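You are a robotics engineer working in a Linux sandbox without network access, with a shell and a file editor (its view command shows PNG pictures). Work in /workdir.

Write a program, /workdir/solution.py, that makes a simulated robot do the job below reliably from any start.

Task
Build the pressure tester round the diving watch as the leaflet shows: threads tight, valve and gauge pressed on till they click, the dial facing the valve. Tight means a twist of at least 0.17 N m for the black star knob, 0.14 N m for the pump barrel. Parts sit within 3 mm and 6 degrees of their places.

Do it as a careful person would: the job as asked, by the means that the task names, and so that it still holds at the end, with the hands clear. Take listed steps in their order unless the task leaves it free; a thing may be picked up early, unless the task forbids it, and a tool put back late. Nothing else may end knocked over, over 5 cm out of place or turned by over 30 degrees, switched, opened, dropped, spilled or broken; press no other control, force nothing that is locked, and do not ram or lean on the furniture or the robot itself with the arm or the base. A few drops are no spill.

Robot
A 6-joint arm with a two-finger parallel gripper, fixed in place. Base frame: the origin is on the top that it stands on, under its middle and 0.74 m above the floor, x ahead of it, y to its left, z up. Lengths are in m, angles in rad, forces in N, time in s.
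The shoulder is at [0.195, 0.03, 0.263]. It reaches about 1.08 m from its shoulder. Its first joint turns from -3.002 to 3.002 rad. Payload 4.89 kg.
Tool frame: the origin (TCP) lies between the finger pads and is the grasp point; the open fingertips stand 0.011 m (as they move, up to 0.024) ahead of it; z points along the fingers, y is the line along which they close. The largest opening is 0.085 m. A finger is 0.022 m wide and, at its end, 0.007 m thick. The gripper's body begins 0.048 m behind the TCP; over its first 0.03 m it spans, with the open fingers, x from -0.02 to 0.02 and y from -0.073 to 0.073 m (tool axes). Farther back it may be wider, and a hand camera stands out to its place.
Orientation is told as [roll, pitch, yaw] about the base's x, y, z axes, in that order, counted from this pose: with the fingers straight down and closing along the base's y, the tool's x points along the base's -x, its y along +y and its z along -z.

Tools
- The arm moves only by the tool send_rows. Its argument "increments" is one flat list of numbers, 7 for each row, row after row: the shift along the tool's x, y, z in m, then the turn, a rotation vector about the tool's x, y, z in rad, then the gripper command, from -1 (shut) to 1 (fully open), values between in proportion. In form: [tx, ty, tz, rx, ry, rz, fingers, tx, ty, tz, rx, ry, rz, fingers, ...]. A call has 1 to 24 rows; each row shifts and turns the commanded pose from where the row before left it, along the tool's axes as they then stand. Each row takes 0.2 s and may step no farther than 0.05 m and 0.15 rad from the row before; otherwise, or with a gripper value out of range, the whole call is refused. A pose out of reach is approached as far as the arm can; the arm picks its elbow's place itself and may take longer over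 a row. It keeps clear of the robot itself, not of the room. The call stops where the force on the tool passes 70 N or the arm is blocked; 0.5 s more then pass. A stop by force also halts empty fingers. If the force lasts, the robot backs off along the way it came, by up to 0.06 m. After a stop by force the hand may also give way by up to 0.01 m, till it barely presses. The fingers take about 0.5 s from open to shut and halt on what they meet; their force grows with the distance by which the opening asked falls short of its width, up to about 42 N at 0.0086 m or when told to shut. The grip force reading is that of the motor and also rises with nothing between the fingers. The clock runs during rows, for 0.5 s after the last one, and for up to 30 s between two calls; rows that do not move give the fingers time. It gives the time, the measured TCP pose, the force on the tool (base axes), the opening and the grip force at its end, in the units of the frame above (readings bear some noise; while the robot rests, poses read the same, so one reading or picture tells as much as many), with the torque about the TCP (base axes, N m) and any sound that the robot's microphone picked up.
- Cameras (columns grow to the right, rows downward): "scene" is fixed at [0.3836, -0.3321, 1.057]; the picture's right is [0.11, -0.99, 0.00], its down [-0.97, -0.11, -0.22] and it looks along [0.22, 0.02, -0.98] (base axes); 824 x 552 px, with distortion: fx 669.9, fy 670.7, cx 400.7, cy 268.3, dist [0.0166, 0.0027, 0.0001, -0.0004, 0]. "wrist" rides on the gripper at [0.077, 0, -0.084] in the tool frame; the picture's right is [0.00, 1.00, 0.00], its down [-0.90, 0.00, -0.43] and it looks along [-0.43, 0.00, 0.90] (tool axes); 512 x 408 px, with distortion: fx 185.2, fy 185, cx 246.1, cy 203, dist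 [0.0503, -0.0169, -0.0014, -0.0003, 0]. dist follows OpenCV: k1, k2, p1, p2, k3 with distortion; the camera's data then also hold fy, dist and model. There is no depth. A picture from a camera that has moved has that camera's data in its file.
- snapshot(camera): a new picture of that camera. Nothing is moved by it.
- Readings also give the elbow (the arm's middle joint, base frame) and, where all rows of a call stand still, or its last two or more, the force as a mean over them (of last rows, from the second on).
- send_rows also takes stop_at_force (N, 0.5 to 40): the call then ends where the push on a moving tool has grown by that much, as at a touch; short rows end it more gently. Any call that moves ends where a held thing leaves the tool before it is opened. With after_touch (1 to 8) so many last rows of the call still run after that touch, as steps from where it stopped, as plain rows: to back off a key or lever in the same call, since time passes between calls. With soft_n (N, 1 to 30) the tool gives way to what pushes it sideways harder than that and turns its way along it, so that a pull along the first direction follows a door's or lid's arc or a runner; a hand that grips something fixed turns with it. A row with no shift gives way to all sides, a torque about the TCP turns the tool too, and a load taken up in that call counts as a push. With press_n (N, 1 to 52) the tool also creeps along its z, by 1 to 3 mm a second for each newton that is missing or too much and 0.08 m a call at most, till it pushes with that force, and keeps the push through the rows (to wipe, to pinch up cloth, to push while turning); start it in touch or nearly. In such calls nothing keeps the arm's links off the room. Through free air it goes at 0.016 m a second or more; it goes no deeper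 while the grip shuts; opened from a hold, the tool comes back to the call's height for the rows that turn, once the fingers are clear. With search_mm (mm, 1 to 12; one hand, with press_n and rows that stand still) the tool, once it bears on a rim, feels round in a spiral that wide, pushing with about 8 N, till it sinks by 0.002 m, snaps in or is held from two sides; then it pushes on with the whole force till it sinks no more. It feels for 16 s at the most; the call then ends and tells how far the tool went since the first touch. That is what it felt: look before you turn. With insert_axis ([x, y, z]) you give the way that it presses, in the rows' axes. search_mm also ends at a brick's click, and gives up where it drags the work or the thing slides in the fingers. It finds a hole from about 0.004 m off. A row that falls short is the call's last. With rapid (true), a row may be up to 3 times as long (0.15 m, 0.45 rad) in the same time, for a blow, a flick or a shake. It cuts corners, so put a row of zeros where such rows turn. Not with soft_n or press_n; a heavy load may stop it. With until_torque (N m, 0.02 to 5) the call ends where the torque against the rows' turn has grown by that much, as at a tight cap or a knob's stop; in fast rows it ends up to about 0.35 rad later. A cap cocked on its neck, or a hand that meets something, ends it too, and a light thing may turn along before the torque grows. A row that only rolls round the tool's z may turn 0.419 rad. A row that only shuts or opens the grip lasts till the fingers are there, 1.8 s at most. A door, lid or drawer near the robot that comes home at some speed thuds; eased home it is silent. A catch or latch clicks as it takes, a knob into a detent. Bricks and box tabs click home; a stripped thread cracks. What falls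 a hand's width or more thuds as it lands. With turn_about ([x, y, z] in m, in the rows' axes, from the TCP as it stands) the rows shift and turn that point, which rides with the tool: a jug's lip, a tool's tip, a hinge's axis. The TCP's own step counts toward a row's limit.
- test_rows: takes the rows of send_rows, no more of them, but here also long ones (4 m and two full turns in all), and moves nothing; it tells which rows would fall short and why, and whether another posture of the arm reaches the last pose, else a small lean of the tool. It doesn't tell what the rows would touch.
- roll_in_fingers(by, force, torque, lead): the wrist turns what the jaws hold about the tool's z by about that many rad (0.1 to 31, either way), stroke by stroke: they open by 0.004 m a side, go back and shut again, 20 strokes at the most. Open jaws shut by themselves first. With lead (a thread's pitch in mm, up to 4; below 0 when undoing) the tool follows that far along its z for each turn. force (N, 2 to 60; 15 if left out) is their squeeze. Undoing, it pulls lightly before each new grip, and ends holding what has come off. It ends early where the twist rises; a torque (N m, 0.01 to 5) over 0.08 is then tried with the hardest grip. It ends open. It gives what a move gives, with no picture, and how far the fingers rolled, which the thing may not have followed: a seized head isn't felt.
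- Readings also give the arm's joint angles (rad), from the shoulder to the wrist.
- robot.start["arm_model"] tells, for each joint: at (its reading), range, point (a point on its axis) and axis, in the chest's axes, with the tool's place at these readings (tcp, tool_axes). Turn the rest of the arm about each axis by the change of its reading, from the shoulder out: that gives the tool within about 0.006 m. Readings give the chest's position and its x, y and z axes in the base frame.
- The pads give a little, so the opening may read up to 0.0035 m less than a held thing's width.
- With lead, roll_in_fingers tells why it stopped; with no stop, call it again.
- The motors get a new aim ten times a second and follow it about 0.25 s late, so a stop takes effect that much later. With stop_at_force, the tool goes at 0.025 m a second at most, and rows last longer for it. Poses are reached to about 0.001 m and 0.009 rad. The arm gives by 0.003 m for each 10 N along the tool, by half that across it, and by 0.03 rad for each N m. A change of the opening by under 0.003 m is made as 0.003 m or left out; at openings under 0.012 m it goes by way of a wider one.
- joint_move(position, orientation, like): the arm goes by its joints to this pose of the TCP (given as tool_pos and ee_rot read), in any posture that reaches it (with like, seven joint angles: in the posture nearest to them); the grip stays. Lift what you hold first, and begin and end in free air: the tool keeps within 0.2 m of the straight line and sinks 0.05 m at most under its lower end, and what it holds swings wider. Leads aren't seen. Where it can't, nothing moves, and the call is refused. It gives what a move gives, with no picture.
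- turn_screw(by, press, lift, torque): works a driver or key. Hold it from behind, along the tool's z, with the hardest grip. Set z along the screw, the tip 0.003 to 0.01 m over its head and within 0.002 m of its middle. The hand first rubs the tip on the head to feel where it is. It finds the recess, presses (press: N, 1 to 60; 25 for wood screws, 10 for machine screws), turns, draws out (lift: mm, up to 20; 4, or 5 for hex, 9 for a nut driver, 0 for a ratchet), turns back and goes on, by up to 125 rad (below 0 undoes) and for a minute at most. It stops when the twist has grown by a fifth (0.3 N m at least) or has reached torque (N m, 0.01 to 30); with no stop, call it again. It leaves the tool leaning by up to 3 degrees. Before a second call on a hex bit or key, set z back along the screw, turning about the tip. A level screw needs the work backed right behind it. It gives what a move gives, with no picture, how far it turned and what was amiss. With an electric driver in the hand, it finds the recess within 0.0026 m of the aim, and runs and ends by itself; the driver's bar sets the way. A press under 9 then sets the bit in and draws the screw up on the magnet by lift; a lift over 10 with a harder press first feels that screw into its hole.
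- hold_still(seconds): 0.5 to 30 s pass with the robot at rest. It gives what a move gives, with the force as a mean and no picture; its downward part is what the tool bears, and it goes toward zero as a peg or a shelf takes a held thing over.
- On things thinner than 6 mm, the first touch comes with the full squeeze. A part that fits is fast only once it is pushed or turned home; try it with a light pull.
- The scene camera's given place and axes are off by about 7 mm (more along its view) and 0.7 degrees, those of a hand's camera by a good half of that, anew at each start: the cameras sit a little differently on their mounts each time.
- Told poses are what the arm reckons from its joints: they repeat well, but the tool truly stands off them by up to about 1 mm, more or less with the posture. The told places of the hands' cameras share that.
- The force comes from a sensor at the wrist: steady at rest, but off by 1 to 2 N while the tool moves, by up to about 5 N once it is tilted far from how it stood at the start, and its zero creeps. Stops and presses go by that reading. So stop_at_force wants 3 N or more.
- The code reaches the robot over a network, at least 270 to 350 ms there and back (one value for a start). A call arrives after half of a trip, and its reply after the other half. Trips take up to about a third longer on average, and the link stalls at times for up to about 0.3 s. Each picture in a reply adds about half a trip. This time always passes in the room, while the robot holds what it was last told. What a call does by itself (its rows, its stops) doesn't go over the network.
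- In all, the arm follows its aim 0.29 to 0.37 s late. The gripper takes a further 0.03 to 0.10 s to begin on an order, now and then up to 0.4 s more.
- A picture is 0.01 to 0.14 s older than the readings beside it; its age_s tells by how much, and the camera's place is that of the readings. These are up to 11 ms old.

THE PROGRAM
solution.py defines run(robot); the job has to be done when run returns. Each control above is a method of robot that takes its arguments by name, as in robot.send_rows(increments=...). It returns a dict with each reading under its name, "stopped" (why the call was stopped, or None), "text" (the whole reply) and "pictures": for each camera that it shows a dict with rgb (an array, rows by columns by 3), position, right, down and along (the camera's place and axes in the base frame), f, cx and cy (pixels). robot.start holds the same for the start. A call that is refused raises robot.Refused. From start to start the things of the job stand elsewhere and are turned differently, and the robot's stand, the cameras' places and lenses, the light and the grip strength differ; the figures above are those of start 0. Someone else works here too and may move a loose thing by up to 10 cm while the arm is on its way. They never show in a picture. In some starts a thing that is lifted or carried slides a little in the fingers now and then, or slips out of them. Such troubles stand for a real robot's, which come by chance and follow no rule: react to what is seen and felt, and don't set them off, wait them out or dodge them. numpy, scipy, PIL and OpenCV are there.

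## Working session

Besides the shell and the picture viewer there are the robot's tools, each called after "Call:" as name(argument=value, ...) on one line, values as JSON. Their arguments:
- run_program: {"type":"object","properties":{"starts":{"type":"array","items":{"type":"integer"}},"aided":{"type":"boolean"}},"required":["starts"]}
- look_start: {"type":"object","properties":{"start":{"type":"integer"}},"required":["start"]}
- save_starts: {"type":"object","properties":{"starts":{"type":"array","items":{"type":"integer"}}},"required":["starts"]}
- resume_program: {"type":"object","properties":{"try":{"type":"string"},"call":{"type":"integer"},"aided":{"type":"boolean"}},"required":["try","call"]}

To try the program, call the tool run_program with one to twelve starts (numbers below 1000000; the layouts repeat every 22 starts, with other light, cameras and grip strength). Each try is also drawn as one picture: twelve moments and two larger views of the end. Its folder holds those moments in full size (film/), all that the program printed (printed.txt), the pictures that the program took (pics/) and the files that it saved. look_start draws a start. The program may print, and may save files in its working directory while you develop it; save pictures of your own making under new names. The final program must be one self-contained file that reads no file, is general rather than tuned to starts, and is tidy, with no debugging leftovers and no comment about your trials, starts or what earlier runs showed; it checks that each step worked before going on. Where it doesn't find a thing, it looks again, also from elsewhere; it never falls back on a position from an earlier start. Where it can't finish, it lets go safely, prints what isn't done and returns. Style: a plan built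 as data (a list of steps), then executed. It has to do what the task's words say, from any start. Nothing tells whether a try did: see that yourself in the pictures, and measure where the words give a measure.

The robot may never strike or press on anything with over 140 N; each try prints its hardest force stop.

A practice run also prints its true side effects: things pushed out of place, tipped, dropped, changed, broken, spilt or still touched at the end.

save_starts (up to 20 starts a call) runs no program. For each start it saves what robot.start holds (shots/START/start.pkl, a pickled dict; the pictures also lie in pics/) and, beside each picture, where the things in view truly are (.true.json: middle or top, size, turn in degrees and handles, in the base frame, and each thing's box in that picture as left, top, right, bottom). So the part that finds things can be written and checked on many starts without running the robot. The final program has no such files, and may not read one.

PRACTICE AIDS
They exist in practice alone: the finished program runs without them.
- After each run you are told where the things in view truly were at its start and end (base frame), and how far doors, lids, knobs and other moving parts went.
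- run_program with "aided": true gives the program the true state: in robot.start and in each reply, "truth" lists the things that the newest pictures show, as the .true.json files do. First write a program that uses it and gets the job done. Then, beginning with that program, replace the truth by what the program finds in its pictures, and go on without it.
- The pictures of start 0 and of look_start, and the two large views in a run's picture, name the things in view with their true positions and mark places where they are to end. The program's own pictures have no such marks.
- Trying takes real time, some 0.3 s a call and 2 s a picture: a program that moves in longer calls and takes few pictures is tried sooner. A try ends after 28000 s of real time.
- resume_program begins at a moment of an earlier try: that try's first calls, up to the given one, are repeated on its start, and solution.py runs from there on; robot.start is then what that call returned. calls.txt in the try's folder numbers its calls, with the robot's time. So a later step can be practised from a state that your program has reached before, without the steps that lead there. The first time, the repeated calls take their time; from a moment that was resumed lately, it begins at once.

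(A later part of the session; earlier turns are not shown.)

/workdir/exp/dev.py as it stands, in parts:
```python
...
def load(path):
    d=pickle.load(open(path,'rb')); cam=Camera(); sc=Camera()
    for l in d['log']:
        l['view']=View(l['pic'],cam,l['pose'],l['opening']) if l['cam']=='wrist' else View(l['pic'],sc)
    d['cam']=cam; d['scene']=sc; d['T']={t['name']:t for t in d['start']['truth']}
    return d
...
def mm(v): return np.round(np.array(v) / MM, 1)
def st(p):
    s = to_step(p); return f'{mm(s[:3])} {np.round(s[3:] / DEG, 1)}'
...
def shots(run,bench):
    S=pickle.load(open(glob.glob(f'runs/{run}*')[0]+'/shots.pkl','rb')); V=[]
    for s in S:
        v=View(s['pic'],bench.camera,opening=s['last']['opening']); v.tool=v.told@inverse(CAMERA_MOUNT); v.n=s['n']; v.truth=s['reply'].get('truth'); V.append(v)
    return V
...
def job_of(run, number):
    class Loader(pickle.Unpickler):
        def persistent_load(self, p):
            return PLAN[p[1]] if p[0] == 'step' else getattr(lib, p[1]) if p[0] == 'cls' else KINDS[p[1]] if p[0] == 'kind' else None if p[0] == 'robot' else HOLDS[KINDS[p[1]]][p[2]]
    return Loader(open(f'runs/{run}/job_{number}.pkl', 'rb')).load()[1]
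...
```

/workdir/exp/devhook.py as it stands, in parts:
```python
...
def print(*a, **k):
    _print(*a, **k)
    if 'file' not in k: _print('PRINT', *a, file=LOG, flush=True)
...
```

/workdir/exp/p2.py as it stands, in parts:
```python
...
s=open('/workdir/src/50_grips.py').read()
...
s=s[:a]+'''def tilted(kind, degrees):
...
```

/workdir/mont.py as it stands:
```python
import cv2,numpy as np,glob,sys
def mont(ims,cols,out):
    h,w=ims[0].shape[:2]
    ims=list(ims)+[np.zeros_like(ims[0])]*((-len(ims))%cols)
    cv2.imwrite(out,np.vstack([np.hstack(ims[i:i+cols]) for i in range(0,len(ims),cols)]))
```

```bash
cd /workdir && cat src/65_screwing.py src/70_job.py
```

```text
# ---------------------------------------------------------------- screwing

PLAY = 0.007
SPINS = turn(Z, round_about(24))
SNUG = 0.1


@dataclass
class Thread:
    """A thread's pitch, and the turns per row with which its seat is approached and then tried."""
    pitch: float
    pace: float
    nudge: float


THREADS = {knob: Thread(1 * MM, 0.12, 0.12), barrel: Thread(1.5 * MM, 0.04, 0.03)}


def screw_grip(kind):
    """The tool's pose on a part that it screws: along its axis, with the pads all over the hold."""
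    hold = HOLDS[kind][0]
    return shift(Z * (hold.start[2] + 1) * MM) @ DOWN @ shift(-Z * fingertip(hold.width * MM))


class Screwing:
    """Turns a part on its thread, stroke by stroke. The hand stands round the part, along its axis."""

    def __init__(self, hand, thing, seat):
        self.arm, self.bench, self.hand, self.thing, self.seat = hand.arm, hand.bench, hand, thing, seat
        self.width, self.thread = HOLDS[thing.kind][0].width * MM, THREADS[thing.kind]
        self.lead = self.thread.pitch / (2 * np.pi)
        self.rest_twist = self.arm.twist

    @property
    def height(self):
        """How far the part is over its seat, as reckoned from the turns."""
        return (self.thing.seat - self.seat)[2, 3]

    def sweep(self):
        """How far the wrist may roll back and forth from here."""
        arm, world, angles = self.arm, self.bench.world(self.thing), np.arange(-60, 61) * 0.1
        poses = self.squared() @ turn(Z, angles)
        free = (np.abs(arm.joints[5] + angles) < 2.95) & (arm_room(joints_for(poses), world) > 0.008)
        free[free] = room_for(hand_points(self.width + PLAY, True), poses[free], world, 0.005) > 0.0015
        free[60] = True
        return angles[np.flatnonzero(~free[:60]).max(initial=-1) + 1], angles[59 + np.append(np.flatnonzero(~free[60:]), 61)[0]]

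    def squared(self):
        """The pose next to the tool's own that lies on the part's axis."""
        pose = self.thing.pose @ screw_grip(self.thing.kind)
        return pose @ turn(Z, heading(inverse(pose) @ self.arm.pose))

    def run(self, steps, **options):
        """Runs rows that turn the part, and says whether the twist stopped them."""
        before = self.arm.joints[5]
        stopped = self.arm.send(steps, **options)
        sunk = np.clip((self.arm.joints[5] - before) * self.lead, 0, max(self.height, 0))
        self.bench.build_in(self.thing, shift(-Z * sunk) @ self.thing.pose)
        return stopped

    def start(self):
        """The first stroke, with the grip in which the part came, and about its axis whatever the tool's."""
        axis = inverse(self.arm.pose) @ self.thing.pose
        step = to_step(axis @ turn(Z, -0.14) @ inverse(axis))
        self.run(np.tile(step, (max(1, int(self.sweep()[1] / 0.14)), 1)), until_torque=1.5 * SNUG)

    def come_round(self):
        """Brings the open fingers down round the part."""
        self.hand.poise(self.thing.pose @ SPINS @ screw_grip(self.thing.kind), self.width + PLAY, self.thing)
        self.bench.sight(self.bench.base, self.bench.snapshot())
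        if self.arm.line(self.squared(), stop_at_force=TOUCH):
            raise Trouble(f"the fingers met something on their way to the {self.thing.kind.name}")

    def take_grip(self, wanted):
        """Rolls back with open fingers and shuts them. Returns the angle by which the wrist may then turn."""
        arm = self.arm
        arm.grip(self.width + PLAY, arm.steps_to(self.squared(), SLOW))
        back, forth = self.sweep()
        angle = min(wanted, forth - back)
        arm.send(rolls(min(0, forth - angle), 0.4))
        arm.settle(self.squared(), 1.2 * MM)
        self.rest_twist = arm.twist
        arm.grip(self.width - 0.009, [(0, 0, 0.0006, 0, 0, 0)])
        if abs(arm.opening - self.width) > 0.004:
            self.thing.seat = None
            raise Trouble(f"the {self.thing.kind.name} is not on its thread")
        return angle

    def run_down(self, short):
        """Screws the part down till it is that much short of its seat, or till it bears."""
        stops = 0
        for _ in range(30):
            if self.height < short + self.lead or stops == 2:
                return
            stops += self.run(rolls(self.take_grip((self.height - short) / self.lead), 0.4), until_torque=SNUG)
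        raise Trouble(f"the {self.thing.kind.name} does not go down its thread")

    def tighten(self, torque):
        """Turns the part on, by nudges once it bears, till the twist at rest has twice reached the torque."""
        pace, nudge, twists = self.thread.pace, self.thread.nudge, []
        for _ in range(12):
            room = self.take_grip(5)
            while room > nudge:
                is_free = len(twists) > 1 and max(twists[-5:]) < SNUG / 2
                angle = min(room, 23 * pace) if is_free else nudge
                if self.run(rolls(angle, pace), **({"until_torque": SNUG} if is_free else {})):
                    twists.append(SNUG)
                else:
                    twists.append(self.arm.twist - self.rest_twist)
                room -= angle
                if np.sum(np.array(twists) >= torque) >= 2 or twists[-1] > 1.6 * torque:
                    return
        raise Trouble(f"the {self.thing.kind.name} does not get tight")

    def leave(self):
        """Opens the fingers, notes where the turning has left the tester, and draws the hand away."""
        self.arm.grip(self.width + PLAY)
        self.bench.sight(self.bench.base, self.bench.snapshot())
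        self.hand.back_off()


def rolls(angle, pace):
    count = max(1, int(np.ceil(abs(angle) / pace - 1e-6)))
    return np.tile([0, 0, 0, 0, 0, angle / count], (count, 1))
# ---------------------------------------------------------------- the job

ATTEMPTS = 8
HIDDEN_BY = {stand: watch, watch: lip_seal, cylinder: lip_seal}


@dataclass(eq=False)
class Step:
    """One step of the leaflet. Its place is the part's seat on its host; the other lengths are heights over that seat."""
    text: str
    action: str
    kind: Kind
    host: Kind
    place: tuple
    entry: float = 0
    stops_at: float = 0
    effort: float = 0
    slack: float = 3

    @property
    def seat(self):
        return shift(np.array(self.place) * MM)


class Job:
    """Carries out steps. Each of them checks its result, and raises Trouble if that is not as it should be."""

    def __init__(self, robot, plan):
        self.arm = Arm(robot)
        self.bench = Bench(robot, self.arm)
        self.hand = Hand(self.arm, self.bench)
        self.done, self.left, self.failures, self.trouble = [], list(plan), Counter(), None
        self.placed, self.clicks_before = {}, {}
        self.spin = self.tool_at_seat = None

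    @property
    def attempt(self):
        return self.failures[self.left[0]]

    def try_next_step(self):
        try:
            if self.trouble:
                self.recover()
            getattr(self, self.left[0].action)(self.left[0])
            self.done.append(self.left.pop(0))
            self.trouble = None
        except Trouble as trouble:
            print(f"{self.left[0].text}: {trouble}")
            self.trouble = trouble
            self.failures[self.left[0]] += 1
            if isinstance(trouble, Lost) and self.bench.held:
                self.hand.forget().lose()

    def recover(self):
        """Gets back to a state from which the step can begin anew."""
        hand, bench, step = self.hand, self.bench, self.left[0]
        hand.back_off()
        if isinstance(self.trouble, Moved):
            bench.find_base(0.1)
        elif bench.held and (self.attempt % 2 == 0 or self.spin is None):
            hand.put_aside()
        if step.kind in (watch, cylinder, lip_seal, lid) and not bench.held and not bench.has_built(lid):
            if self.part_for(step).pose is None:
                bench.locate(self.part_for(step))
            self.take_back()

    def take_back(self):
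        """Goes back to the first step whose part has been upset since, of those that can be seen."""
        for step in self.done[::-1]:
            if step.action == "set_on" and not self.bench.has_built(HIDDEN_BY.get(step.kind)) and not self.still_sits(step):
                print(f"{step.text}: to be done again")
                while step in self.done:
                    self.left.insert(0, self.done.pop())
                    self.part_for(self.left[0]).seat = None
                self.part_for(step).lose()
                self.failures[step] += 1

    def host_of(self, step):
        return self.bench.base if step.host is base else next(thing for thing in self.bench.built() if thing.kind is step.host)

    def seat_on_base(self, step):
        return step.seat if step.host is base else self.host_of(step).seat @ step.seat

    def part_for(self, step):
        """The part that the step has begun with, or else the nearest one of its kind."""
        key = (step.kind, step.place)
        if key not in self.placed:
            spare = [thing for thing in self.bench.parts if thing.kind is step.kind and thing not in self.placed.values()]
            self.placed[key] = min(spare, key=lambda thing: 9 if thing.pose is None else norm(thing.centre - self.bench.base.centre))
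        return self.placed[key]

    # ------------------------------------------------------------ putting a part in

    def clear_chamber(self, but):
        """Takes away loose parts that have come to lie on the chamber, the topmost first."""
        bench = self.bench
        for thing in bench.loose()[::-1]:
            place = thing.last_seen if thing.pose is None else thing.centre
            if thing is not but and place is not None and bench.is_in_chamber(place):
                views = bench.locate(thing)
                if bench.is_in_chamber(thing.centre):
                    self.hand.move_aside(thing, views)

    def insert(self, step):
        """Fetches the part and lowers it onto its seat till it stops. Says False if it lies there already."""
        arm, hand, thing, host = self.arm, self.hand, self.part_for(step), self.host_of(step)
        if thing is not self.bench.held:
            thing.seat = self.spin = None
            self.clear_chamber(but=thing)
            views = self.bench.locate(thing)
            if self.attempt % 2 and self.sits(step, step.stops_at):
                return False
            goal = self.seat_on_base(step) @ shift(Z * step.stops_at * MM)
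            hand.fetch(thing, views, goal @ (SPINS[:1] if step.kind.folds == 1 else SPINS))
            self.spin = turn(Z, heading(inverse(host.pose) @ hand.move.goal)) if step.kind.folds != 1 else np.eye(4)
        self.tool_at_seat = hand.bring(host, step.seat @ self.spin, step.entry * MM)
        arm.line(shift(-Z * 0.003) @ self.tool_at_seat, MM if step.entry < 30 else 0.002, stop_at_force=TOUCH)
        on_the_rim = max(step.stops_at + 2, step.entry - 2.5) * MM
        if step.kind is not ring and self.height > on_the_rim:
            arm.wait(3, press_n=10, search_mm=3, insert_axis=(-arm.pose[2, :3]).tolist())
            arm.line(arm.pose)
            self.lower(TOUCH)
            if self.height > on_the_rim:
                raise Trouble(f"the {step.kind.name} does not go in")
        return True

    @property
    def height(self):
        """How far the held part is over its seat."""
        return (self.arm.pose - self.tool_at_seat)[2, 3]

    def lower(self, force):
        """Lowers the held part toward its seat till it bears with a force. What gives way is passed."""
        for _ in range(8):
            height = self.height
            goal = shift(-Z * (height + 0.002 + GIVE[2] * force)) @ self.arm.pose
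            if not self.arm.line(goal, 0.002 if height > 0.01 else MM, stop_at_force=force) or self.height > height - MM:
                return

    def press_from_above(self, thing, poses, opening, force):
        arm = self.arm
        pose = self.hand.poise(poses @ shift(-Z * fingertip(opening)), opening, thing)
        arm.line(shift(Z * 0.004) @ pose, stop_at_force=TOUCH)
        arm.line(shift(-Z * 0.012) @ pose, MM, stop_at_force=TOUCH)
        for _ in range(6):
            if arm.load[2] < 0.9 * force:
                arm.push(force)
        self.hand.back_off()

    def press_on_top(self, thing, force):
        top = spot(thing.pose, Z * thing.kind.solid.bounds()[1][:, 2].max())
        self.press_from_above(thing, shift(top) @ SPINS @ DOWN, 0, force)

    # ------------------------------------------------------------ checking how it sits

    def inspect(self, step):
        """Renews the pose of a part that has been let go at its seat."""
        bench, thing = self.bench, self.part_for(step)
        kind, seat = LOOKS_IN_PLACE.get(step.kind, step.kind), self.seat_on_base(step)
        more_views = bench.views_of(centre(kind, bench.base.pose @ seat), 0.03, thing)
        for _ in range(2):
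            views = list(itertools.islice(more_views, 3))
            bench.calibrate(views, bench.base.pose)
            poses = (bench.base.pose @ seat, thing.pose, shift(Z * 0.003) @ bench.base.pose @ seat)
            quality, pose = best_of(refine(views, kind, pose, bench.solids(thing)) for pose in poses)
            self.quality = quality
            if quality > 0.28:
                thing.pose = pose
                return
        raise Astray(f"the {step.kind.name} is not at its seat")

    def offset(self, step):
        """How far the part is aside, above and askew of its seat."""
        kind = step.kind
        local = inverse(self.bench.base.pose @ self.seat_on_base(step)) @ self.part_for(step).pose
        away = centre(kind, local) - kind.solid.middle
        return norm(away[:2]), away[2], norm(to_step(local)[3:]) if kind.folds == 1 else angle_between(local[:3, 2], Z)

    def sits(self, step, higher=0, lean=6):
        """Whether the part is on its seat, or else over it by so many mm at the most, and then maybe more askew."""
        aside, above, askew = self.offset(step)
        return aside < 0.003 and -step.slack < above / MM < step.slack + higher and askew < (14 if higher else lean) * DEG

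    def still_sits(self, step):
        """Whether a part that was built in has stayed there. Seen through the cylinder, its lean is less sure."""
        try:
            self.inspect(step)
        except Astray:
            return False
        return self.sits(step, lean=10)

    def accept(self, step):
        """Counts the part as built in, if it sits on its seat."""
        thing = self.part_for(step)
        if not self.sits(step):
            raise Trouble(f"the {step.kind.name} does not sit right")
        self.bench.build_in(thing, self.bench.base.pose @ step.seat if step.kind in (ring, cylinder) else thing.pose)

    # ------------------------------------------------------------ the actions

    def get_bearings(self, _):
        self.bench.get_bearings()

    def check(self, step):
        self.inspect(step)
        self.accept(step)

    def check_again(self, step):
        if not self.still_sits(step):
            raise Astray(f"the {step.kind.name} has been upset")

    def lay_ring(self, step):
        """Lets the ring go just over the boss, and presses it down round that where it hangs."""
        thing = self.part_for(step)
        if self.insert(step):
            self.hand.let_go()
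        self.inspect(step)
        for _ in range(3):
            _, above, askew = self.offset(step)
            if self.sits(step, step.stops_at) and (above > 0.0015 or askew > 5 * DEG):
                poses = self.bench.base.pose @ step.seat @ turn(Z, round_about(6) + 30 * DEG) @ shift(Z * 0.01) @ DOWN
                slopes = np.abs(poses[:, :3, 1] @ thing.pose[:3, 2])
                self.press_from_above(thing, poses[slopes > 0.95 * slopes.max()], 0.053, 14)
                self.inspect(step)
        self.accept(step)

    def set_on(self, step):
        if self.insert(step):
            if step.effort:
                self.lower(step.effort)
            if self.height > (step.stops_at + 4) * MM:
                raise Trouble(f"the {step.kind.name} does not go home")
            self.hand.let_go()
        self.inspect(step)
        if step.stops_at and self.sits(step, step.stops_at) and not self.sits(step):
            self.press_on_top(self.part_for(step), step.effort)
            self.inspect(step)
        self.accept(step)

    def press_on(self, step):
        """Pushes the part on, harder and harder, till it clicks: first as it is held, then with the fingertips."""
        arm, thing = self.arm, self.part_for(step)
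        clicks = self.clicks_before.setdefault(thing, arm.clicks)
        if arm.clicks == clicks and self.insert(step):
            for force in range(12, step.effort + 1, 8):
                if arm.clicks == clicks and self.height > -0.002:
                    arm.push(force)
            self.hand.look()
            above = self.on_nipple = (arm.pose @ self.hand.in_hand - self.bench.base.pose @ self.seat_on_base(step))[2, 3]
            if arm.clicks == clicks and above > (step.entry - 2.5) * MM:
                raise Trouble(f"the {step.kind.name} does not go onto its nipple")
            self.hand.let_go()
        self.inspect(step)
        for force in (40, 52):
            is_askew = thing.pose[2, 2] < np.cos(2.5 * DEG)
            if self.sits(step, step.entry) and (arm.clicks == clicks or is_askew or not self.sits(step)):
                self.press_on_top(thing, force)
                self.inspect(step)
        if arm.clicks == clicks:
            raise Trouble(f"the {step.kind.name} does not click")
        self.accept(step)

    def screw_on(self, step):
        """Sets the part on its thread and runs it down till it is nearly home."""
        bench, thing = self.bench, self.part_for(step)
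        screwing = Screwing(self.hand, thing, step.seat)
        if thing.seat is None and self.insert(step):
            pose = bench.base.pose @ step.seat @ shift(Z * step.stops_at * MM) @ self.spin
            bench.build_in(self.hand.forget(), pose)
            screwing.start()
        else:
            bench.build_in(thing, bench.base.pose @ step.seat @ shift(Z * max(0, self.offset(step)[1])))
            screwing.come_round()
        screwing.run_down(0.0012)
        screwing.leave()

    def tighten(self, step):
        thing = self.part_for(step)
        if thing.seat is None:
            self.screw_on(step)
        screwing = Screwing(self.hand, thing, step.seat)
        screwing.come_round()
        screwing.tighten(step.effort)
        screwing.leave()

    def stand_clear(self):
        """Puts down what is still held, and lifts the hand away."""
        if self.bench.held:
            self.hand.put_aside()
        self.hand.back_off()
        self.arm.open_wide(self.bench.world())
        self.arm.withdraw(Z, self.arm.points(), self.bench.world(), 0.08)


def knob_step(text, action, number, torque=0):
    angle = ROD_ANGLES[number - 1]
    return Step(text.format(number), action, knob, base, (ROD_CIRCLE * np.cos(angle), ROD_CIRCLE * np.sin(angle), 121),
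                entry=12, stops_at=5.8, effort=torque)


def barrel_step(text, action, torque=0):
    return Step(text, action, barrel, base, (STUD_X, 0, 25.4), entry=8, stops_at=4.2, effort=torque)


PLAN = [
    Step("find the tester and its parts", "get_bearings", base, base, (0, 0, 0)),
    Step("lay the black ring round the boss", "lay_ring", ring, base, (0, 0, PLATE_TOP), entry=16, stops_at=14),
    Step("set the stand into the boss", "set_on", stand, base, (0, 0, 24.5), entry=9, effort=8),
    Step("lay the watch on the stand", "set_on", watch, base, (0, 0, 60.3), entry=3),
    Step("set the cylinder on the black ring", "set_on", cylinder, base, (0, 0, 27), entry=6, effort=12),
    Step("check that the watch still lies on the stand", "check_again", watch, base, (0, 0, 60.3)),
    Step("set the lip seal into the cylinder", "set_on", lip_seal, base, (0, 0, 101.2), entry=6, slack=4.5),
    Step("lower the lid over the rods", "set_on", lid, base, (0, 0, 113), entry=20, effort=12, slack=4),
    *[knob_step("run knob {} down its rod", "screw_on", number) for number in (1, 2, 3)],
    *[knob_step("turn knob {} till it bears", "tighten", number, SNUG) for number in (3, 2)],
    *[knob_step("tighten knob {}", "tighten", number, 0.23) for number in (1, 3, 2, 1)],
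    *[knob_step("check that knob {} is down", "check", number) for number in (1, 2, 3)],
    Step("check that the lid is level", "check", lid, base, (0, 0, 113)),
    Step("press the valve on", "press_on", valve, lid, (0, VALVE_Y, 12), entry=7.5, stops_at=7, effort=28),
    Step("press the gauge on, its dial facing the valve", "press_on", gauge, lid, (0, 0, 25), entry=9, stops_at=3, effort=44),
    barrel_step("screw the pump barrel onto its stud", "screw_on"),
    barrel_step("tighten the pump barrel", "tighten", 0.2),
    barrel_step("check that the pump barrel is down", "check"),
    Step("slide the plunger into the barrel", "set_on", plunger, barrel, (0, 0, 21.3), entry=70.7, stops_at=7, effort=15),
]


def run(robot):
    job = Job(robot, PLAN)
    while job.left and job.attempt < ATTEMPTS:
        job.try_next_step()
    if job.left:
        print("Not done:", "; ".join(step.text for step in job.left))
    try:
        job.stand_clear()
    except Trouble as trouble:
        print("The hand could not be lifted clear:", trouble)
```

```bash
cd /workdir && cat src/40_view.py | head -130; cat exp/dev.py; cat exp/devhook.py; cat exp/e7.py; ls runs | tail -20
```

```text
# ---------------------------------------------------------------- pictures

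# Shades of each colour: log(red / green), log(blue / green) and log brightness, then the spread of each.
SHADES = [(MAT, -.14, -.18, .1, .02, .02, .25), (MAT, -.13, -.19, -.4, .03, .03, .3),
          (WOOD, .17, -.27, .1, .025, .035, .25), (WOOD, .2, -.32, -.5, .04, .06, .35),
          (NOTHING, -.06, -.21, 0, .035, .02, .3), (NOTHING, .02, -.235, 0, .035, .022, .3), (NOTHING, .09, -.255, 0, .035, .025, .3),
          (BLUE, -.19, .23, -.15, .06, .05, .25), (BLUE, -.16, .13, -.7, .06, .07, .3), (BLUE, -.1, .13, .15, .04, .04, .15),
          (BLACK, .02, -.01, -.95, .045, .05, .3), (BLACK, .02, 0, -.45, .03, .035, .2),
          (BLACK, .09, -.12, -.65, .04, .05, .2), (BLACK, -.05, -.08, -.65, .035, .04, .2),
          (METAL, .01, 0, .25, .03, .035, .3), (METAL, .02, -.03, -.3, .06, .06, .3),
          (BRASS, .22, -.64, -.25, .08, .08, .35), (BRASS, .1, -.45, .2, .05, .11, .25), (BRASS, .03, -.15, .5, .03, .1, .1),
          (RED, .85, -.1, -.45, .14, .07, .35), (RED, .55, -.12, -.3, .15, .06, .4),
          (ORANGE, .61, -.38, -.2, .05, .04, .25), (ORANGE, .6, -.37, -.9, .08, .07, .3),
          (GLASS, -.19, -.13, -.1, .025, .025, .2), (GLASS, -.1, -.125, -.1, .035, .028, .2),
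          (GLASS, -.02, -.145, -.1, .035, .028, .2), (GLASS, .06, -.18, -.1, .035, .025, .2),
          (GLASS, -.13, -.055, .07, .025, .03, .14), (GLASS, -.075, -.04, .07, .025, .03, .14), (GLASS, -.03, -.085, .05, .03, .025, .14),
          (RIM, -.135, -.096, 0, .025, .022, .15), (RIM, -.054, -.04, .1, .035, .03, .2),
          (RIM, -.01, -.105, 0, .035, .022, .15), (RIM, .07, -.155, 0, .028, .022, .15),
          (DIAL, -.13, .15, -.5, .07, .07, .35), (DIAL, -.03, .04, .1, .04, .04, .35),
          (STEEL, -.03, -.02, -.2, .12, .14, .35),
          (WHITE, .03, -.04, .4, .03, .04, .25), (WHITE, .04, -.08, -.05, .05, .05, .25)]
SHADE_LOW, SHADE_STEP, SHADE_COUNT = np.array([-.6, -1.1, -2]), np.array([.02, .02, .1]), (90, 90, 28)
MAT_COLOUR = np.array([0.85, 1, 0.81])
WHITE_LEVEL = 25000


@lru_cache(None)
def likeness_table():
    """For every shade, how well it fits each colour: from -1 to 1, stored as 0 to 200."""
    axes = [low + step * (np.arange(count) + 0.5) for low, step, count in zip(SHADE_LOW, SHADE_STEP, SHADE_COUNT)]
    density, count = np.zeros((len(COLOURS) + 1,) + SHADE_COUNT, np.float32), np.zeros(len(COLOURS) + 1, np.float32)
    for colour, *numbers in SHADES:
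        bells = [np.exp(-0.5 * ((axis - mean) / width) ** 2) / width for axis, mean, width in zip(axes, numbers, numbers[3:])]
        density[colour] += np.einsum("i,j,k->ijk", *bells)
        count[colour] += 1
    density = density.reshape(len(count), -1).T / count
    share = np.full(len(count), 0.03, np.float32)
    share[[MAT, WOOD, NOTHING, RIM]] = 0.12, 0.12, 0.12, 0
    odds = np.log((density[:, :-1] + 1) / (density @ share + 1.5)[:, None])
    return np.round(np.clip(odds, -2, 2) * 50 + 100).astype(np.uint8)


def shade_index(samples):
    logs = np.log(samples.astype(np.float32) / WHITE_LEVEL + 0.15)
    shades = (logs[..., 0] - logs[..., 1], logs[..., 2] - logs[..., 1], logs.mean(-1))
    return np.ravel_multi_index([((s - low) / step).astype(int) for s, low, step in zip(shades, SHADE_LOW, SHADE_STEP)],
                                SHADE_COUNT, mode="clip")


def likeness(samples, colours):
    return likeness_table()[shade_index(samples), colours] / 100 - 1


class Camera:
    """What is learnt about a camera on the way: how it truly sits on its mount, and how it shows the mat."""

    def __init__(self):
        self.error = np.eye(4)
        self.mat = np.array([140.0, 165, 135])


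class View:
    """A picture, freed of distortion and colour cast, and the pose from which it was taken."""

    def __init__(self, picture, camera, tool=None, opening=WIDEST, held=Solid()):
        self.camera, self.tool, self.opening, self.held = camera, tool, opening, held
        self.focal, self.middle = picture["f"], np.array([picture["cx"], picture["cy"]])
        lens = np.array([[self.focal, 0, self.middle[0]], [0, picture["fy"], self.middle[1]], [0, 0, 1]])
        ideal = np.array([[self.focal, 0, self.middle[0]], [0, self.focal, self.middle[1]], [0, 0, 1]])
        self.size = picture["rgb"].shape[1::-1]
        maps = cv2.initUndistortRectifyMap(lens, np.array(picture["dist"], float), None, ideal, self.size, cv2.CV_32FC1)
        self.filled = ((maps[0] > 1) & (maps[0] < self.size[0] - 2) & (maps[1] > 1) & (maps[1] < self.size[1] - 2))[::2, ::2]
        image = cv2.GaussianBlur(picture["rgb"].astype(np.float32), (0, 0), 0.6)
        some = image[::3, ::3].reshape(-1, 3)
        green = some[(some[:, 1] > 1.07 * some[:, [0, 2]].max(1)) & (some[:, 1] > 90)]
        if len(green) > 0.03 * len(some):
            camera.mat = np.median(green, 0)
        image = cv2.remap(image, *maps, cv2.INTER_CUBIC) * (WHITE_LEVEL * MAT_COLOUR / camera.mat)
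        self.image = np.clip(image, 0, 65535).astype(np.uint16)
        axes = np.stack([picture["right"], picture["down"], picture["along"]], 1)
        self.told = frame(Rotation.from_matrix(axes).as_matrix(), picture["position"])
        self.depths = {}

    @property
    def pose(self):
        return self.told @ self.camera.error

    @property
    def eye(self):
        return self.pose[:3, 3]

    def project(self, points):
        """The pixels and depths of points."""
        local = (points - self.eye) @ self.pose[:3, :3]
        return self.focal * local[..., :2] / np.maximum(local[..., 2:], 1e-3) + self.middle, local[..., 2]

    def rays(self, pixels):
        flat = (pixels - self.middle) / self.focal
        return np.concatenate([flat, np.ones_like(flat[..., :1])], -1) @ self.pose[:3, :3].T

    def grid(self):
        """Every second pixel."""
        return np.stack(np.meshgrid(*map(np.arange, self.filled.shape[::-1])), -1) * 2 + 0.5

    def free_depths(self):
        """How far the camera sees, at the grid's pixels, before the robot or what it holds gets in the way."""
        key = (self.held, tuple(np.round(self.camera.error[:3, 3] / MM)))
        if key not in self.depths:
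            robot = ROBOT_PLATE if self.tool is None else ROBOT_PLATE + (gripper(self.opening) + self.held).at(self.tool)
            depths = np.where(self.filled, np.minimum(robot.cast(self.eye, self.rays(self.grid()))[0], 9), 0)
            self.depths = {key: ndimage.minimum_filter(depths, 3, mode="constant")}
        return self.depths[key]

    def free_depth(self, pixels):
        index = np.clip(pixels // 2, 0, np.array(self.filled.shape[::-1]) - 1).astype(int)
        return self.free_depths()[index[..., 1], index[..., 0]]

    def sees(self, points):
        pixels, depth = self.project(points)
        return (depth > 0.02) & (depth < self.free_depth(pixels))

    def sample(self, pixels):
        return cv2.remap(self.image, pixels.astype(np.float32), None, cv2.INTER_LINEAR).astype(np.float32)


# ---------------------------------------------------------------- fitting shapes to pictures

@dataclass
class Match:
    """How the edges of a shape lie against those in a picture."""
import sys; sys.path.insert(0,'/workdir')
from lib import *
import pickle,time,glob
from mont import mont
np.set_printoptions(precision=3,suppress=True,linewidth=200)
def load(path):
    d=pickle.load(open(path,'rb')); cam=Camera(); sc=Camera()
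    for l in d['log']:
        l['view']=View(l['pic'],cam,l['pose'],l['opening']) if l['cam']=='wrist' else View(l['pic'],sc)
    d['cam']=cam; d['scene']=sc; d['T']={t['name']:t for t in d['start']['truth']}
    return d
def base_truth(d):
    t=d['T']['tester base']; return shift(np.array(t['centre'])*[1,1,0])@turn(Z,t['yaw']*DEG)@shift([-0.0303,0.0024,0])
def bgr(view): return np.clip(view.image[...,::-1]*(165/WHITE_LEVEL),0,255).astype(np.uint8)
def overlay(view,items,centre=None,half=None,size=400,reach=2):
    if centre is None:
        s,p=items[0]; lo,hi=s.at(p).bounds(); centre=(lo.min(0)+hi.max(0))/2; half=half or norm(hi.max(0)-lo.min(0))*0.6
    c,dep=view.project(centre); k=size/(2*half*view.focal/dep)
    M=np.array([[k,0,size/2-k*c[0]],[0,k,size/2-k*c[1]]])
    im=cv2.warpAffine(bgr(view),M,(size,size),flags=cv2.INTER_CUBIC)
    for s,p in items:
        m=match_edges(view,s,p,reach)
        if m is None: continue
        px=view.project(apply(p,m.points))[0]*k+M[:,2]
        for q,w,o in zip(px,m.weights,m.offsets):
            cv2.circle(im,(int(round(q[0]*8)),int(round(q[1]*8))),8,(0,255,0) if w>0.1 and abs(o)<0.7 else (255,0,255),-1,cv2.LINE_AA,3)
    return im

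def calibrated(s,run='009'):
    import os
    d=load(f'runs/{run}_start{s}/data.pkl'); f=f'runs/{run}_start{s}/cal.pkl'
    if os.path.exists(f): d['cam'].error,d['scene'].error,d['base']=pickle.load(open(f,'rb'))
    else:
        V=[l['view'] for l in d['log'] if l['cam']=='wrist']; K=spread_of((5,5,0.3),(0.05,0.05,2))
        B=fit(V[:6],BASE,base_truth(d),(10,8,6,4,3),known=K,camera=d['cam']); d['base']=fit(V,BASE,B,(3,2,2),known=K,camera=d['cam'])
        pickle.dump((d['cam'].error,d['scene'].error,d['base']),open(f,'wb'))
    d['V']=[l['view'] for l in d['log'] if l['cam']=='wrist']
    return d
SOL={'black seal ring':RING,'watch stand':STAND,'diving watch':WATCH,'clear cylinder':CYLINDER,'orange lip seal':LIP_SEAL,'chamber lid':LID,'pump plunger':PLUNGER,'black star knob':KNOB,'pressure gauge':GAUGE,'red bleed valve':VALVE,'pump barrel':BARREL}
def middle(s):
    p=s.skin(0.002); return (p.min(0)+p.max(0))/2

KINDS = {k.name: k for k in (ring, stand, watch, cylinder, lip_seal, lid, knob, valve, gauge, barrel, plunger, base, leaflet, seal_board, pump_board, knob_board, gear_board)}
def mm(v): return np.round(np.array(v) / MM, 1)
def st(p):
    s = to_step(p); return f'{mm(s[:3])} {np.round(s[3:] / DEG, 1)}'
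def state(run,tag):
    d=pickle.load(open(glob.glob(f'runs/{run}*')[0]+f'/state_{tag}.pkl','rb'))
    bench = Bench.__new__(Bench); bench.camera = Camera()
    bench.camera.error, bench.camera.mat, bench.fixtures = d['error'], d['mat'], Solid(*d['fixtures'])
    bench.leaflet=d.get('leaflet'); bench.things = [Thing(KINDS[n], p, s) for n, p, s in d['things']]; bench.base = next(t for t in bench.things if t.kind is base)
    return bench
def shots(run,bench):
    S=pickle.load(open(glob.glob(f'runs/{run}*')[0]+'/shots.pkl','rb')); V=[]
    for s in S:
        v=View(s['pic'],bench.camera,opening=s['last']['opening']); v.tool=v.told@inverse(CAMERA_MOUNT); v.n=s['n']; v.truth=s['reply'].get('truth'); V.append(v)
    return V
def get(bench,kind): return next(t for t in bench.things if t.kind is kind)

import lib, os
class Spy:
    pass
def job_of(run, number):
    class Loader(pickle.Unpickler):
        def persistent_load(self, p):
            return PLAN[p[1]] if p[0] == 'step' else getattr(lib, p[1]) if p[0] == 'cls' else KINDS[p[1]] if p[0] == 'kind' else None if p[0] == 'robot' else HOLDS[KINDS[p[1]]][p[2]]
    return Loader(open(f'runs/{run}/job_{number}.pkl', 'rb')).load()[1]
def views(run, camera, first=0, last=None):
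    S = pickle.load(open(f'runs/{run}/shots.pkl', 'rb'))
    files = sorted((f for f in glob.glob(f'runs/{run}/pics/*.png') if not os.path.basename(f).startswith('000_')), key=lambda f: int(os.path.basename(f).split('_')[0]))
    import json
    k0 = next(k for k, f in enumerate(files) if norm(np.subtract(json.load(open(f[:-3] + 'json'))['position'], S[0]['pic']['position'])) < 3e-4)
    files = files[k0:]
    V = []
    for i, (s, f) in list(enumerate(zip(S, files)))[first:last]:
        if s['cam'] != 'wrist': continue
        v = View(dict(s['pic'], rgb=cv2.imread(f)[..., ::-1]), camera, opening=s['opening']); v.tool = v.told @ inverse(CAMERA_MOUNT); v.n = s['n']; v.i = i; v.truth = s['truth']; V.append(v)
    return V
def truths(V):
    TT = {}
    for v in V:
        for n in KINDS:
            x = [t for t in v.truth or [] if t['name'] == n]
            if x and len(x) >= len(TT.get(n, [])): TT[n] = x
    return TT
import os, pickle, time, sys, io
np.set_printoptions(precision=2, suppress=True, linewidth=220)
LOG = open('log.txt', 'w')
START = int(os.getcwd().split('start')[-1]) if 'start' in os.getcwd() else -1
def log(*a): print(*a, file=LOG, flush=True)
_print = print
def print(*a, **k):
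    _print(*a, **k)
    if 'file' not in k: _print('PRINT', *a, file=LOG, flush=True)
def mm(v): return np.round(np.array(v) / MM, 1)
def st(p):
    s = to_step(p); return f'{mm(s[:3])} {np.round(s[3:] / DEG, 1)}'
def short(kind): return kind.name.split()[-1]

class Spy:
    """logs every call"""
    def __init__(self, robot):
        self._r, self.start, self.Refused, self.n, self.truth, self.shots, self.job = robot, robot.start, robot.Refused, 0, {}, [], None
        self.see(robot.start); self.last = {a: b for a, b in robot.start.items() if a not in ('pictures', 'text')}
    def see(self, r):
        T = r.get('truth') or []
        for name in {t['name'] for t in T}:
            x = [t for t in T if t['name'] == name]
            held = self.job and self.job.bench.held and self.job.bench.held.kind.name == name
            if name in self.truth and name != 'black star knob' and len(x) == 1 and name in KINDS and not held:
                d = norm(np.subtract(x[0]['centre'], self.truth[name][0]['centre']))
                if d > 0.006: log('  SHIFTED', name, round(d / MM), 'tilt', self.truth[name][0]['tilt'], '->', x[0]['tilt'], 'z', x[0]['centre'][2])
            old = [o for o in self.truth.get(name, []) if name == 'black star knob' and len(x) < 3 and all(norm(np.subtract(o['centre'], t['centre'])) > 0.01 for t in x)]
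            self.truth[name] = (x + old)[:3]
    def __getattr__(self, name):
        f = getattr(self._r, name)
        def call(**k):
            r = f(**k); self.n += 1; self.see(r)
            o = {a: b for a, b in k.items() if a not in ('increments', 'insert_axis')}
            rows = len(k.get('increments', [])) // 7
            if name == 'snapshot':
                self.shots.append(dict(n=self.n, cam=k['camera'], pic={a: b for a, b in r['pictures'][k['camera']].items() if a != 'rgb'}, truth=r.get('truth'), opening=self.last['opening']))
                log(self.n, 'snap', len(self.shots) - 1)
            elif name != 'test_rows':
                self.last = {a: b for a, b in r.items() if a not in ('pictures', 'text')}
                known = ('text','pictures','clock','tool_pos','ee_rot','wrist_force','torque','opening','gripper_force','joint angles','elbow','chest position','chest axes','truth','stopped','mean force','mean torque',"joints allow a turn about the tool's z of")
                log(self.n, name[:4], rows, o or '', f"t{r['clock']:.0f}", mm(r['tool_pos']), 'F', np.array(r['wrist_force']), 'T', r['torque'], 'o', mm(r['opening']), r['gripper_force'], (r['stopped'] or '')[:45], {a: b for a, b in r.items() if a not in known and not a.startswith('stopped')} or '')
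            return r
        return call

KINDS = {k.name: k for k in (ring, stand, watch, cylinder, lip_seal, lid, knob, valve, gauge, barrel, plunger, base, leaflet, seal_board, pump_board, knob_board, gear_board)}
class Saver(pickle.Pickler):
    def persistent_id(self, o):
        if isinstance(o, type) and globals().get(o.__name__) is o: return ('cls', o.__name__)
        if isinstance(o, Kind): return ('kind', o.name)
        if isinstance(o, Spy): return ('robot',)
        if isinstance(o, Step) and o in PLAN: return ('step', PLAN.index(o))
        if isinstance(o, Hold): return next(('hold', k.name, h.index(o)) for k, h in HOLDS.items() if o in h)
def load_job(path, robot):
    class Loader(pickle.Unpickler):
        def persistent_load(self, p):
            return PLAN[p[1]] if p[0] == 'step' else globals()[p[1]] if p[0] == 'cls' else KINDS[p[1]] if p[0] == 'kind' else robot if p[0] == 'robot' else HOLDS[KINDS[p[1]]][p[2]]
    return Loader(open(path, 'rb')).load()
def save_job(job, number):
    job.arm.reply = {a: b for a, b in job.arm.reply.items() if a != 'pictures'}
    Saver(open(f'job_{number}.pkl', 'wb')).dump((job.arm.robot.n, job))
    pickle.dump(job.arm.robot.shots, open('shots.pkl', 'wb'))

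def nearest_truth(robot, thing):
    return min(robot.truth.get(thing.kind.name, [None]), key=lambda t: t and norm(thing.centre - t['centre']))
def err(robot, thing):
    t = thing.pose is not None and nearest_truth(robot, thing)
    return f"err {mm(thing.centre - t['centre'])} tilt {angle_between(thing.pose[:3, 2], Z) / DEG:.1f} true {t['tilt']}" if t else ''
def traced(cls, name, after):
    f = getattr(cls, name)
    def g(self, *a, **k):
        log('>', name); r = f(self, *a, **k); after(self, r, *a); return r
    setattr(cls, name, g)
def _surveyed(s, r, *a):
    o = ''
    for p in s.loose():
        t = p.pose is not None and nearest_truth(s.robot, p)
        o += f" {short(p.kind)}:" + ('MISSING' if p.pose is None else f"{getattr(p, 'quality', 0) * 100:.0f}" + (f"/{norm(p.centre - t['centre']) / MM:.0f}" if t else ''))
    log('SURVEY leaflet', round(s.leaflet_quality, 2), 'boards', [round(float(b.quality), 2) for b in s.boards], 'mount', st(s.camera.error), o)
traced(Bench, 'survey', _surveyed)
traced(Bench, 'locate', lambda s, r, t: log('located', short(t.kind), round(t.quality, 2), mm(t.centre), err(s.robot, t)))
traced(Hand, 'look', lambda s, r, *a: log('in hand', st(s.in_hand @ s.move.on_part), np.round(s.quality, 2), err(s.arm.robot, Thing(s.bench.held.kind, r.tool @ s.in_hand))))
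traced(Hand, 'reach_for', lambda s, r, g, *a: log('reached', round(s.last_look, 2), st(inverse(g) @ s.arm.pose)))
traced(Bench, 'sight', lambda s, r, h, v: log('host seen', round(s.sight_quality, 2), st(inverse(h.pose) @ r), mm(s.base.pose[:2, 3]), round(heading(s.base.pose) / DEG, 1)))
traced(Job, 'insert', lambda s, r, *a: log('inserted', mm(s.height) if r else 'ALREADY', s.arm.load))
traced(Arm, 'push', lambda s, r, f: log('pushed', f, mm(s.pose[:3, 3]), s.load, s.clicks))
traced(Job, 'lower', lambda s, r, f: log('lowered', f, mm(s.height)))
def _yaw(s, p):
    t = nearest_truth(s.arm.robot, s.part_for(p)); b = s.arm.robot.truth.get('tester base')
    return f"yaw {(t['yaw'] - b[0]['yaw'] + 180) % 360 - 180:.0f} z {t['centre'][2]}" if t and b else ''
traced(Job, 'inspect', lambda s, r, p: log('inspected', round(s.quality, 2), mm(s.offset(p)[:2]), round(s.offset(p)[2] / DEG, 1), err(s.arm.robot, s.part_for(p)), _yaw(s, p)))
traced(Bench, 'look_round', lambda s, r, t: log('looked round', short(t.kind), round(t.quality, 2), err(s.robot, t), [(mm(x['centre']), x['tilt']) for x in s.robot.truth.get(t.kind.name, [])]))
traced(Hand, 'let_go', lambda s, r, *a: hasattr(s.arm.robot.job, 'on_nipple') and log('on nipple', mm(s.arm.robot.job.__dict__.pop('on_nipple'))))
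traced(Job, 'press_from_above', lambda s, r, *a: log('pressed', a[-1], s.arm.clicks))
_run = Screwing.run
def srun(self, steps, **o):
    before = self.arm.joints[5]; r = _run(self, steps, **o)
    self.trace = getattr(self, 'trace', '') + (f" [{self.arm.joints[5] - before:.1f}{'!' * r}]" if len(steps) > 1 else '') + f" {(self.arm.twist - self.rest_twist) * 100:.0f}"
    return r
Screwing.run = srun
traced(Screwing, 'leave', lambda s, r: log('TURNS', getattr(s, 'trace', ''), err(s.arm.robot, s.thing)))
_take = Hand.take
def take(self, thing, m, views):
    log('TAKE', f"lean {m.grip.lean / DEG:.0f} hold {HOLDS[thing.kind].index(m.grip.hold)} at {mm(m.grip.pose[:3, 3])} cost {m.cost:.2f} open {mm(m.opening)} {mm(m.release)} tilts {[round(angle_between((p @ m.on_part)[:3, 2], -Z) / DEG) for p in (thing.pose, m.goal)]} to {mm(m.goal[:3, 3])} tilt {angle_between(m.goal[:3, 2], Z) / DEG:.0f}")
    return _take(self, thing, m, views)
Hand.take = take

DROP, DROPS, RNG = {}, {}, np.random.default_rng(START + 1000)
_follow = Arm.follow
def follow(self, poses, pace):
    """practice: let a carried part fall on the way"""
    job = self.robot.job; held = job.bench.held
    if held and not DROPS.get(held) and len(poses) > 4:
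        DROPS[held] = True
        if RNG.random() < DROP.get(held.kind, DROP.get(None, 0)):
            share = RNG.uniform(0.15, 1); k = max(2, int(len(poses) * share))
            _follow(self, poses[:k], pace)
            way = unit(poses[min(k + 1, len(poses) - 1)][:3, 3] - poses[k - 2][:3, 3]) * pace * (share < 0.95)
            step = np.append(self.pose[:3, :3].T @ way, np.zeros(3))
            tilt = RNG.uniform(0, 0.12) * (RNG.random() < 0.6) * RNG.choice((-1, 1))
            rows = self.rows(np.tile(step * 0.3 + (0, 0, 0, 0, tilt, 0), (4, 1)))
            asked, self.asked = self.asked, min(WIDEST, self.opening + 0.006)
            rows += self.rows(np.tile(step, (4, 1))); self.asked = asked
            rows += self.rows(np.zeros((3, 6)))
            log('INJECTED DROP', short(held.kind), round(share, 2), round(tilt * 4 / DEG))
            self.note(self.robot.send_rows(increments=rows))
            if self.grip_force < 1 or self.opening < 0.002: raise Lost('dropped for practice')
            raise Trouble('practice drop failed')
    return _follow(self, poses, pace)
Arm.follow = follow

RESUME, choose = None, lambda plan: plan
def run(robot):
    robot = Spy(robot); plan = choose(list(PLAN)); saved = set()
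    if RESUME:
        robot.n, job = load_job(f'/workdir/runs/{RESUME[0]}/job_{RESUME[1]}.pkl', robot); job.arm.note(robot.start)
    else:
        job = Job(robot, plan)
    robot.job = job
    try:
        while job.left and job.attempt < ATTEMPTS:
            number = len(job.done)
            if not job.trouble:
                if number not in saved: save_job(job, number); saved.add(number)
                log('=====', number, job.left[0].text, 'call', robot.n, 't', robot.last['clock'])
            job.try_next_step()
        log('===== END' if not job.left else '===== GAVE UP', robot.last['clock'])
    except Exception:
        import traceback; log(traceback.format_exc()[-1500:])
    finally:
        save_job(job, 99)
    try:
        job.stand_clear()
    finally:
        pickle.dump(robot.shots, open('shots.pkl', 'wb')); log('cpu', time.process_time())
def _drag(self, step):
    thing = self.part_for(step); self.bench.locate(thing); before = thing.centre
    try:
        self.hand.drag_out(thing)
    except Trouble as t:
        log('drag trouble', t)
    thing.lose(); self.bench.locate(thing); log('DRAGGED', short(thing.kind), mm(thing.centre - before))
def _aside(self, step):
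    thing = self.part_for(step); self.hand.move_aside(thing, self.bench.locate(thing)); self.bench.locate(thing)
Job._drag, Job._aside = _drag, _aside
S = lambda a, k: Step(a + k.name, a, k, base, (0, 0, 0))
choose = lambda plan: plan[:1] + {73: [S('_aside', valve), S('_drag', barrel), S('_drag', gauge)], 95: [S('_drag', valve), S('_aside', valve), S('_drag', knob)],
    117: [S('_aside', valve), S('_drag', watch), S('_drag', lip_seal)], 79: [S('_drag', plunger), S('_drag', valve), S('_drag', barrel)]}[START]
022_start1
022_start10
022_start12
022_start16
022_start3
022_start4
023_start44
023_start45
023_start48
023_start49
023_start50
023_start51
023_start52
023_start53
023_start55
023_start57
024_start117
024_start73
024_start79
024_start95
```

```bash
cd /workdir && ls runs/024_start73 | head -30; ls runs/024_start73/pics | head -5; cat runs/024_start73/pics/000_wrist.json; echo; head -30 runs/024_start73/log.txt | cut -c1-220
cat > exp/t80.py <<'E'
from dev import *
import json
for run in sorted(glob.glob('runs/02[034]*')):
    try:
        S=pickle.load(open(run+'/shots.pkl','rb'))
    except Exception as e:
        continue
    j=job_of(run[5:],99)
    print(run, 'offset', mm(j.arm.offset), 'err', st(j.bench.camera.error), 'f', [round(s['pic']['f'],1) for s in S if s['cam']=='wrist'][0])
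E
python3 exp/t80.py
```

```text
calls.txt
film
film.png
job_0.pkl
job_1.pkl
job_99.pkl
log.txt
pics
printed.txt
shots.pkl
solution.py
000_scene.json
000_scene.png
000_wrist.json
000_wrist.png
001_scene.json
{"position": [0.27, -0.4622, 0.3579], "right": [0.0001, 1.0, -0.0013], "down": [0.9031, 0.0005, 0.4295], "along": [0.4295, -0.0011, -0.9031], "f": 185.2, "cx": 246.1, "cy": 203.0, "fy": 185.0, "dist": [0.0503, -0.0169, -0.0014, -0.0003, 0], "model": "radial", "age_s": 0.037}
===== 0 find the tester and its parts call 0 t 0.0
1 snap 0
2 send 12  t4 [ 558.4 -217.7  189.6] F [ 0.  -0.8 -0.2] T [0.1, -0.02, 0.0] o 85.1 0.1  
3 snap 1
4 send 18  t9 [ 558.3 -171.9  182.2] F [ 1.4 -1.2  0.4] T [0.14, 0.17, -0.07] o 85.1 0.0  
5 snap 2
6 send 14  t14 [ 604.4 -216.7  182.7] F [-0.1  0.2  0.4] T [0.01, -0.05, 0.02] o 85.1 0.0  
7 snap 3
8 send 24  t20 [ 573.7 -244.9  193.1] F [-0.3  0.5 -0.7] T [-0.01, -0.03, 0.0] o 85.1 0.1  
9 send 15  t24 [ 558.4 -262.5  183. ] F [-0.4 -0.1 -1.4] T [0.12, -0.06, -0.02] o 85.1 0.0  
10 snap 4
11 send 14  t28 [ 514.2 -216.6  183.4] F [ 0.4 -1.4 -1.5] T [0.14, -0.02, 0.06] o 85.1 0.1  
12 snap 5
> survey
13 send 9  t34 [ 271.1 -122.7  167.3] F [-0.1  0.   0.3] T [0.05, -0.04, 0.0] o 85.1 0.1  
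14 snap 6
15 send 7  t37 [346.2  22.  143.7] F [ 0.1 -0.9 -0.5] T [0.13, 0.02, -0.01] o 85.1 0.1  
16 snap 7
17 send 6  t40 [458.  134.5 144.5] F [ 0.3 -0.5 -0.4] T [0.06, 0.02, 0.0] o 85.1 0.1  
18 snap 8
19 send 6  t43 [578.9  14.6 144.9] F [-0.1  0.3  0. ] T [-0.06, -0.02, 0.01] o 85.1 0.0  
20 snap 9
21 send 6  t46 [465.  -96.1 144.3] F [ 0.8 -0.1  0. ] T [0.03, 0.12, 0.02] o 85.1 0.0  
22 snap 10
23 send 6  t48 [ 346.3 -215.6  145.4] F [ 0.6  0.3 -0.3] T [-0.04, 0.07, 0.0] o 85.1 0.0  
24 snap 11
25 send 6  t51 [ 467.1 -335.4  145.8] F [-0.5  0.3 -0.1] T [-0.05, -0.06, -0.01] o 85.1 0.0  
26 snap 12
27 send 9  t54 [ 586.2 -214.7  145.8] F [ 0.6 -0.4  0.4] T [0.06, 0.07, 0.02] o 85.1 0.1  
28 snap 13
runs/020_start10 offset [ 0.9 -0.3  0.3] err [-4.3 -2.7 -0.9] [-0.3  0.4 -0.3] f 185.2
runs/020_start12 offset [-0.1  0.3  0.2] err [ 2.4 -3.8 -2.2] [-0.5  0.4 -0.1] f 185.2
runs/020_start15 offset [0.7 0.2 0.2] err [ 7.   0.4 -2.4] [-0.1 -0.7  0.6] f 185.2
runs/020_start16 offset [ 0.6 -0.8  0.2] err [-3.  -1.9 -4.7] [-0.2  0.4 -0.2] f 185.2
runs/020_start18 offset [0.4 0.8 0.3] err [-4.3 -2.1  5.3] [-0.2 -0.2 -0.1] f 185.2
runs/020_start19 offset [ 0.4 -1.   0.3] err [ 0.2 -1.6 -1.9] [-0.2  0.1  0. ] f 185.2
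runs/020_start2 offset [ 0.8 -0.5  0.3] err [ 2.3 -0.4 -6.6] [-0.1  0.1 -0.5] f 185.2
runs/020_start20 offset [0.1 0.8 0.1] err [ 0.5  2.8 -0.7] [-0.2 -0.3 -0.2] f 185.2
runs/020_start21 offset [-0.  -0.7  0.1] err [ 0.6 -3.2  2.7] [-0.5  0.6  0. ] f 185.2
runs/020_start3 offset [ 0.6 -0.5  0.2] err [ 1.4 -4.8  5.7] [-0.3  0.5 -0.1] f 185.2
runs/023_start44 offset [0.7 0.6 0.1] err [-0.1 -2.6  4.7] [-0.3  0.1 -0. ] f 185.2
runs/023_start45 offset [-0.1  0.7  0.4] err [-1.7  1.1 -2.1] [-0.1 -0.1  0.5] f 185.2
runs/023_start48 offset [ 0.9 -0.3  0.1] err [ 0.3 -2.7 -1.2] [-0.   0.  -0.1] f 185.2
runs/023_start49 offset [-0.1  0.9  0.4] err [4.8 0.5 0.2] [-0.  -0.   0.1] f 185.2
runs/023_start50 offset [-0.1  0.6  0.3] err [0.  2.1 1.6] [-0.9  0.1 -0.3] f 185.2
runs/023_start51 offset [-0.2 -1.   0.3] err [2.8 1.  0.7] [-0.2  0.3 -0.1] f 185.2
runs/023_start52 offset [ 0.6 -0.1  0.1] err [ 0.3 -2.  -0. ] [-0.6 -0.1 -0.3] f 185.2
runs/023_start53 offset [-0.7  0.5  0.2] err [-0.8 -2.7  3. ] [-0.3  0.4 -0.4] f 185.2
runs/023_start55 offset [-0.1 -0.9  0.2] err [ 3.  -1.3  1.2] [-0.   0.2  0.4] f 185.2
runs/023_start57 offset [0.9 0.3 0.3] err [0.2 2.9 0.9] [0.4 0.  0.5] f 185.2
runs/024_start117 offset [-0.8 -0.2  0.2] err [2.6 2.6 8.5] [-0.2  0.2 -0. ] f 185.2
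runs/024_start73 offset [-0.8 -1.8 -4.1] err [ -1.3  -2.8 -15.3] [-0.4 -0.2  0. ] f 185.2
runs/024_start79 offset [-0.1  1.   0.1] err [-2.8 -1.8 -4.5] [-0.4  0.1 -0.1] f 185.2
runs/024_start95 offset [-0.2 -1.   0. ] err [-1.3  4.9 -1.7] [-0.4 -0.4 -0.3] f 185.2
```

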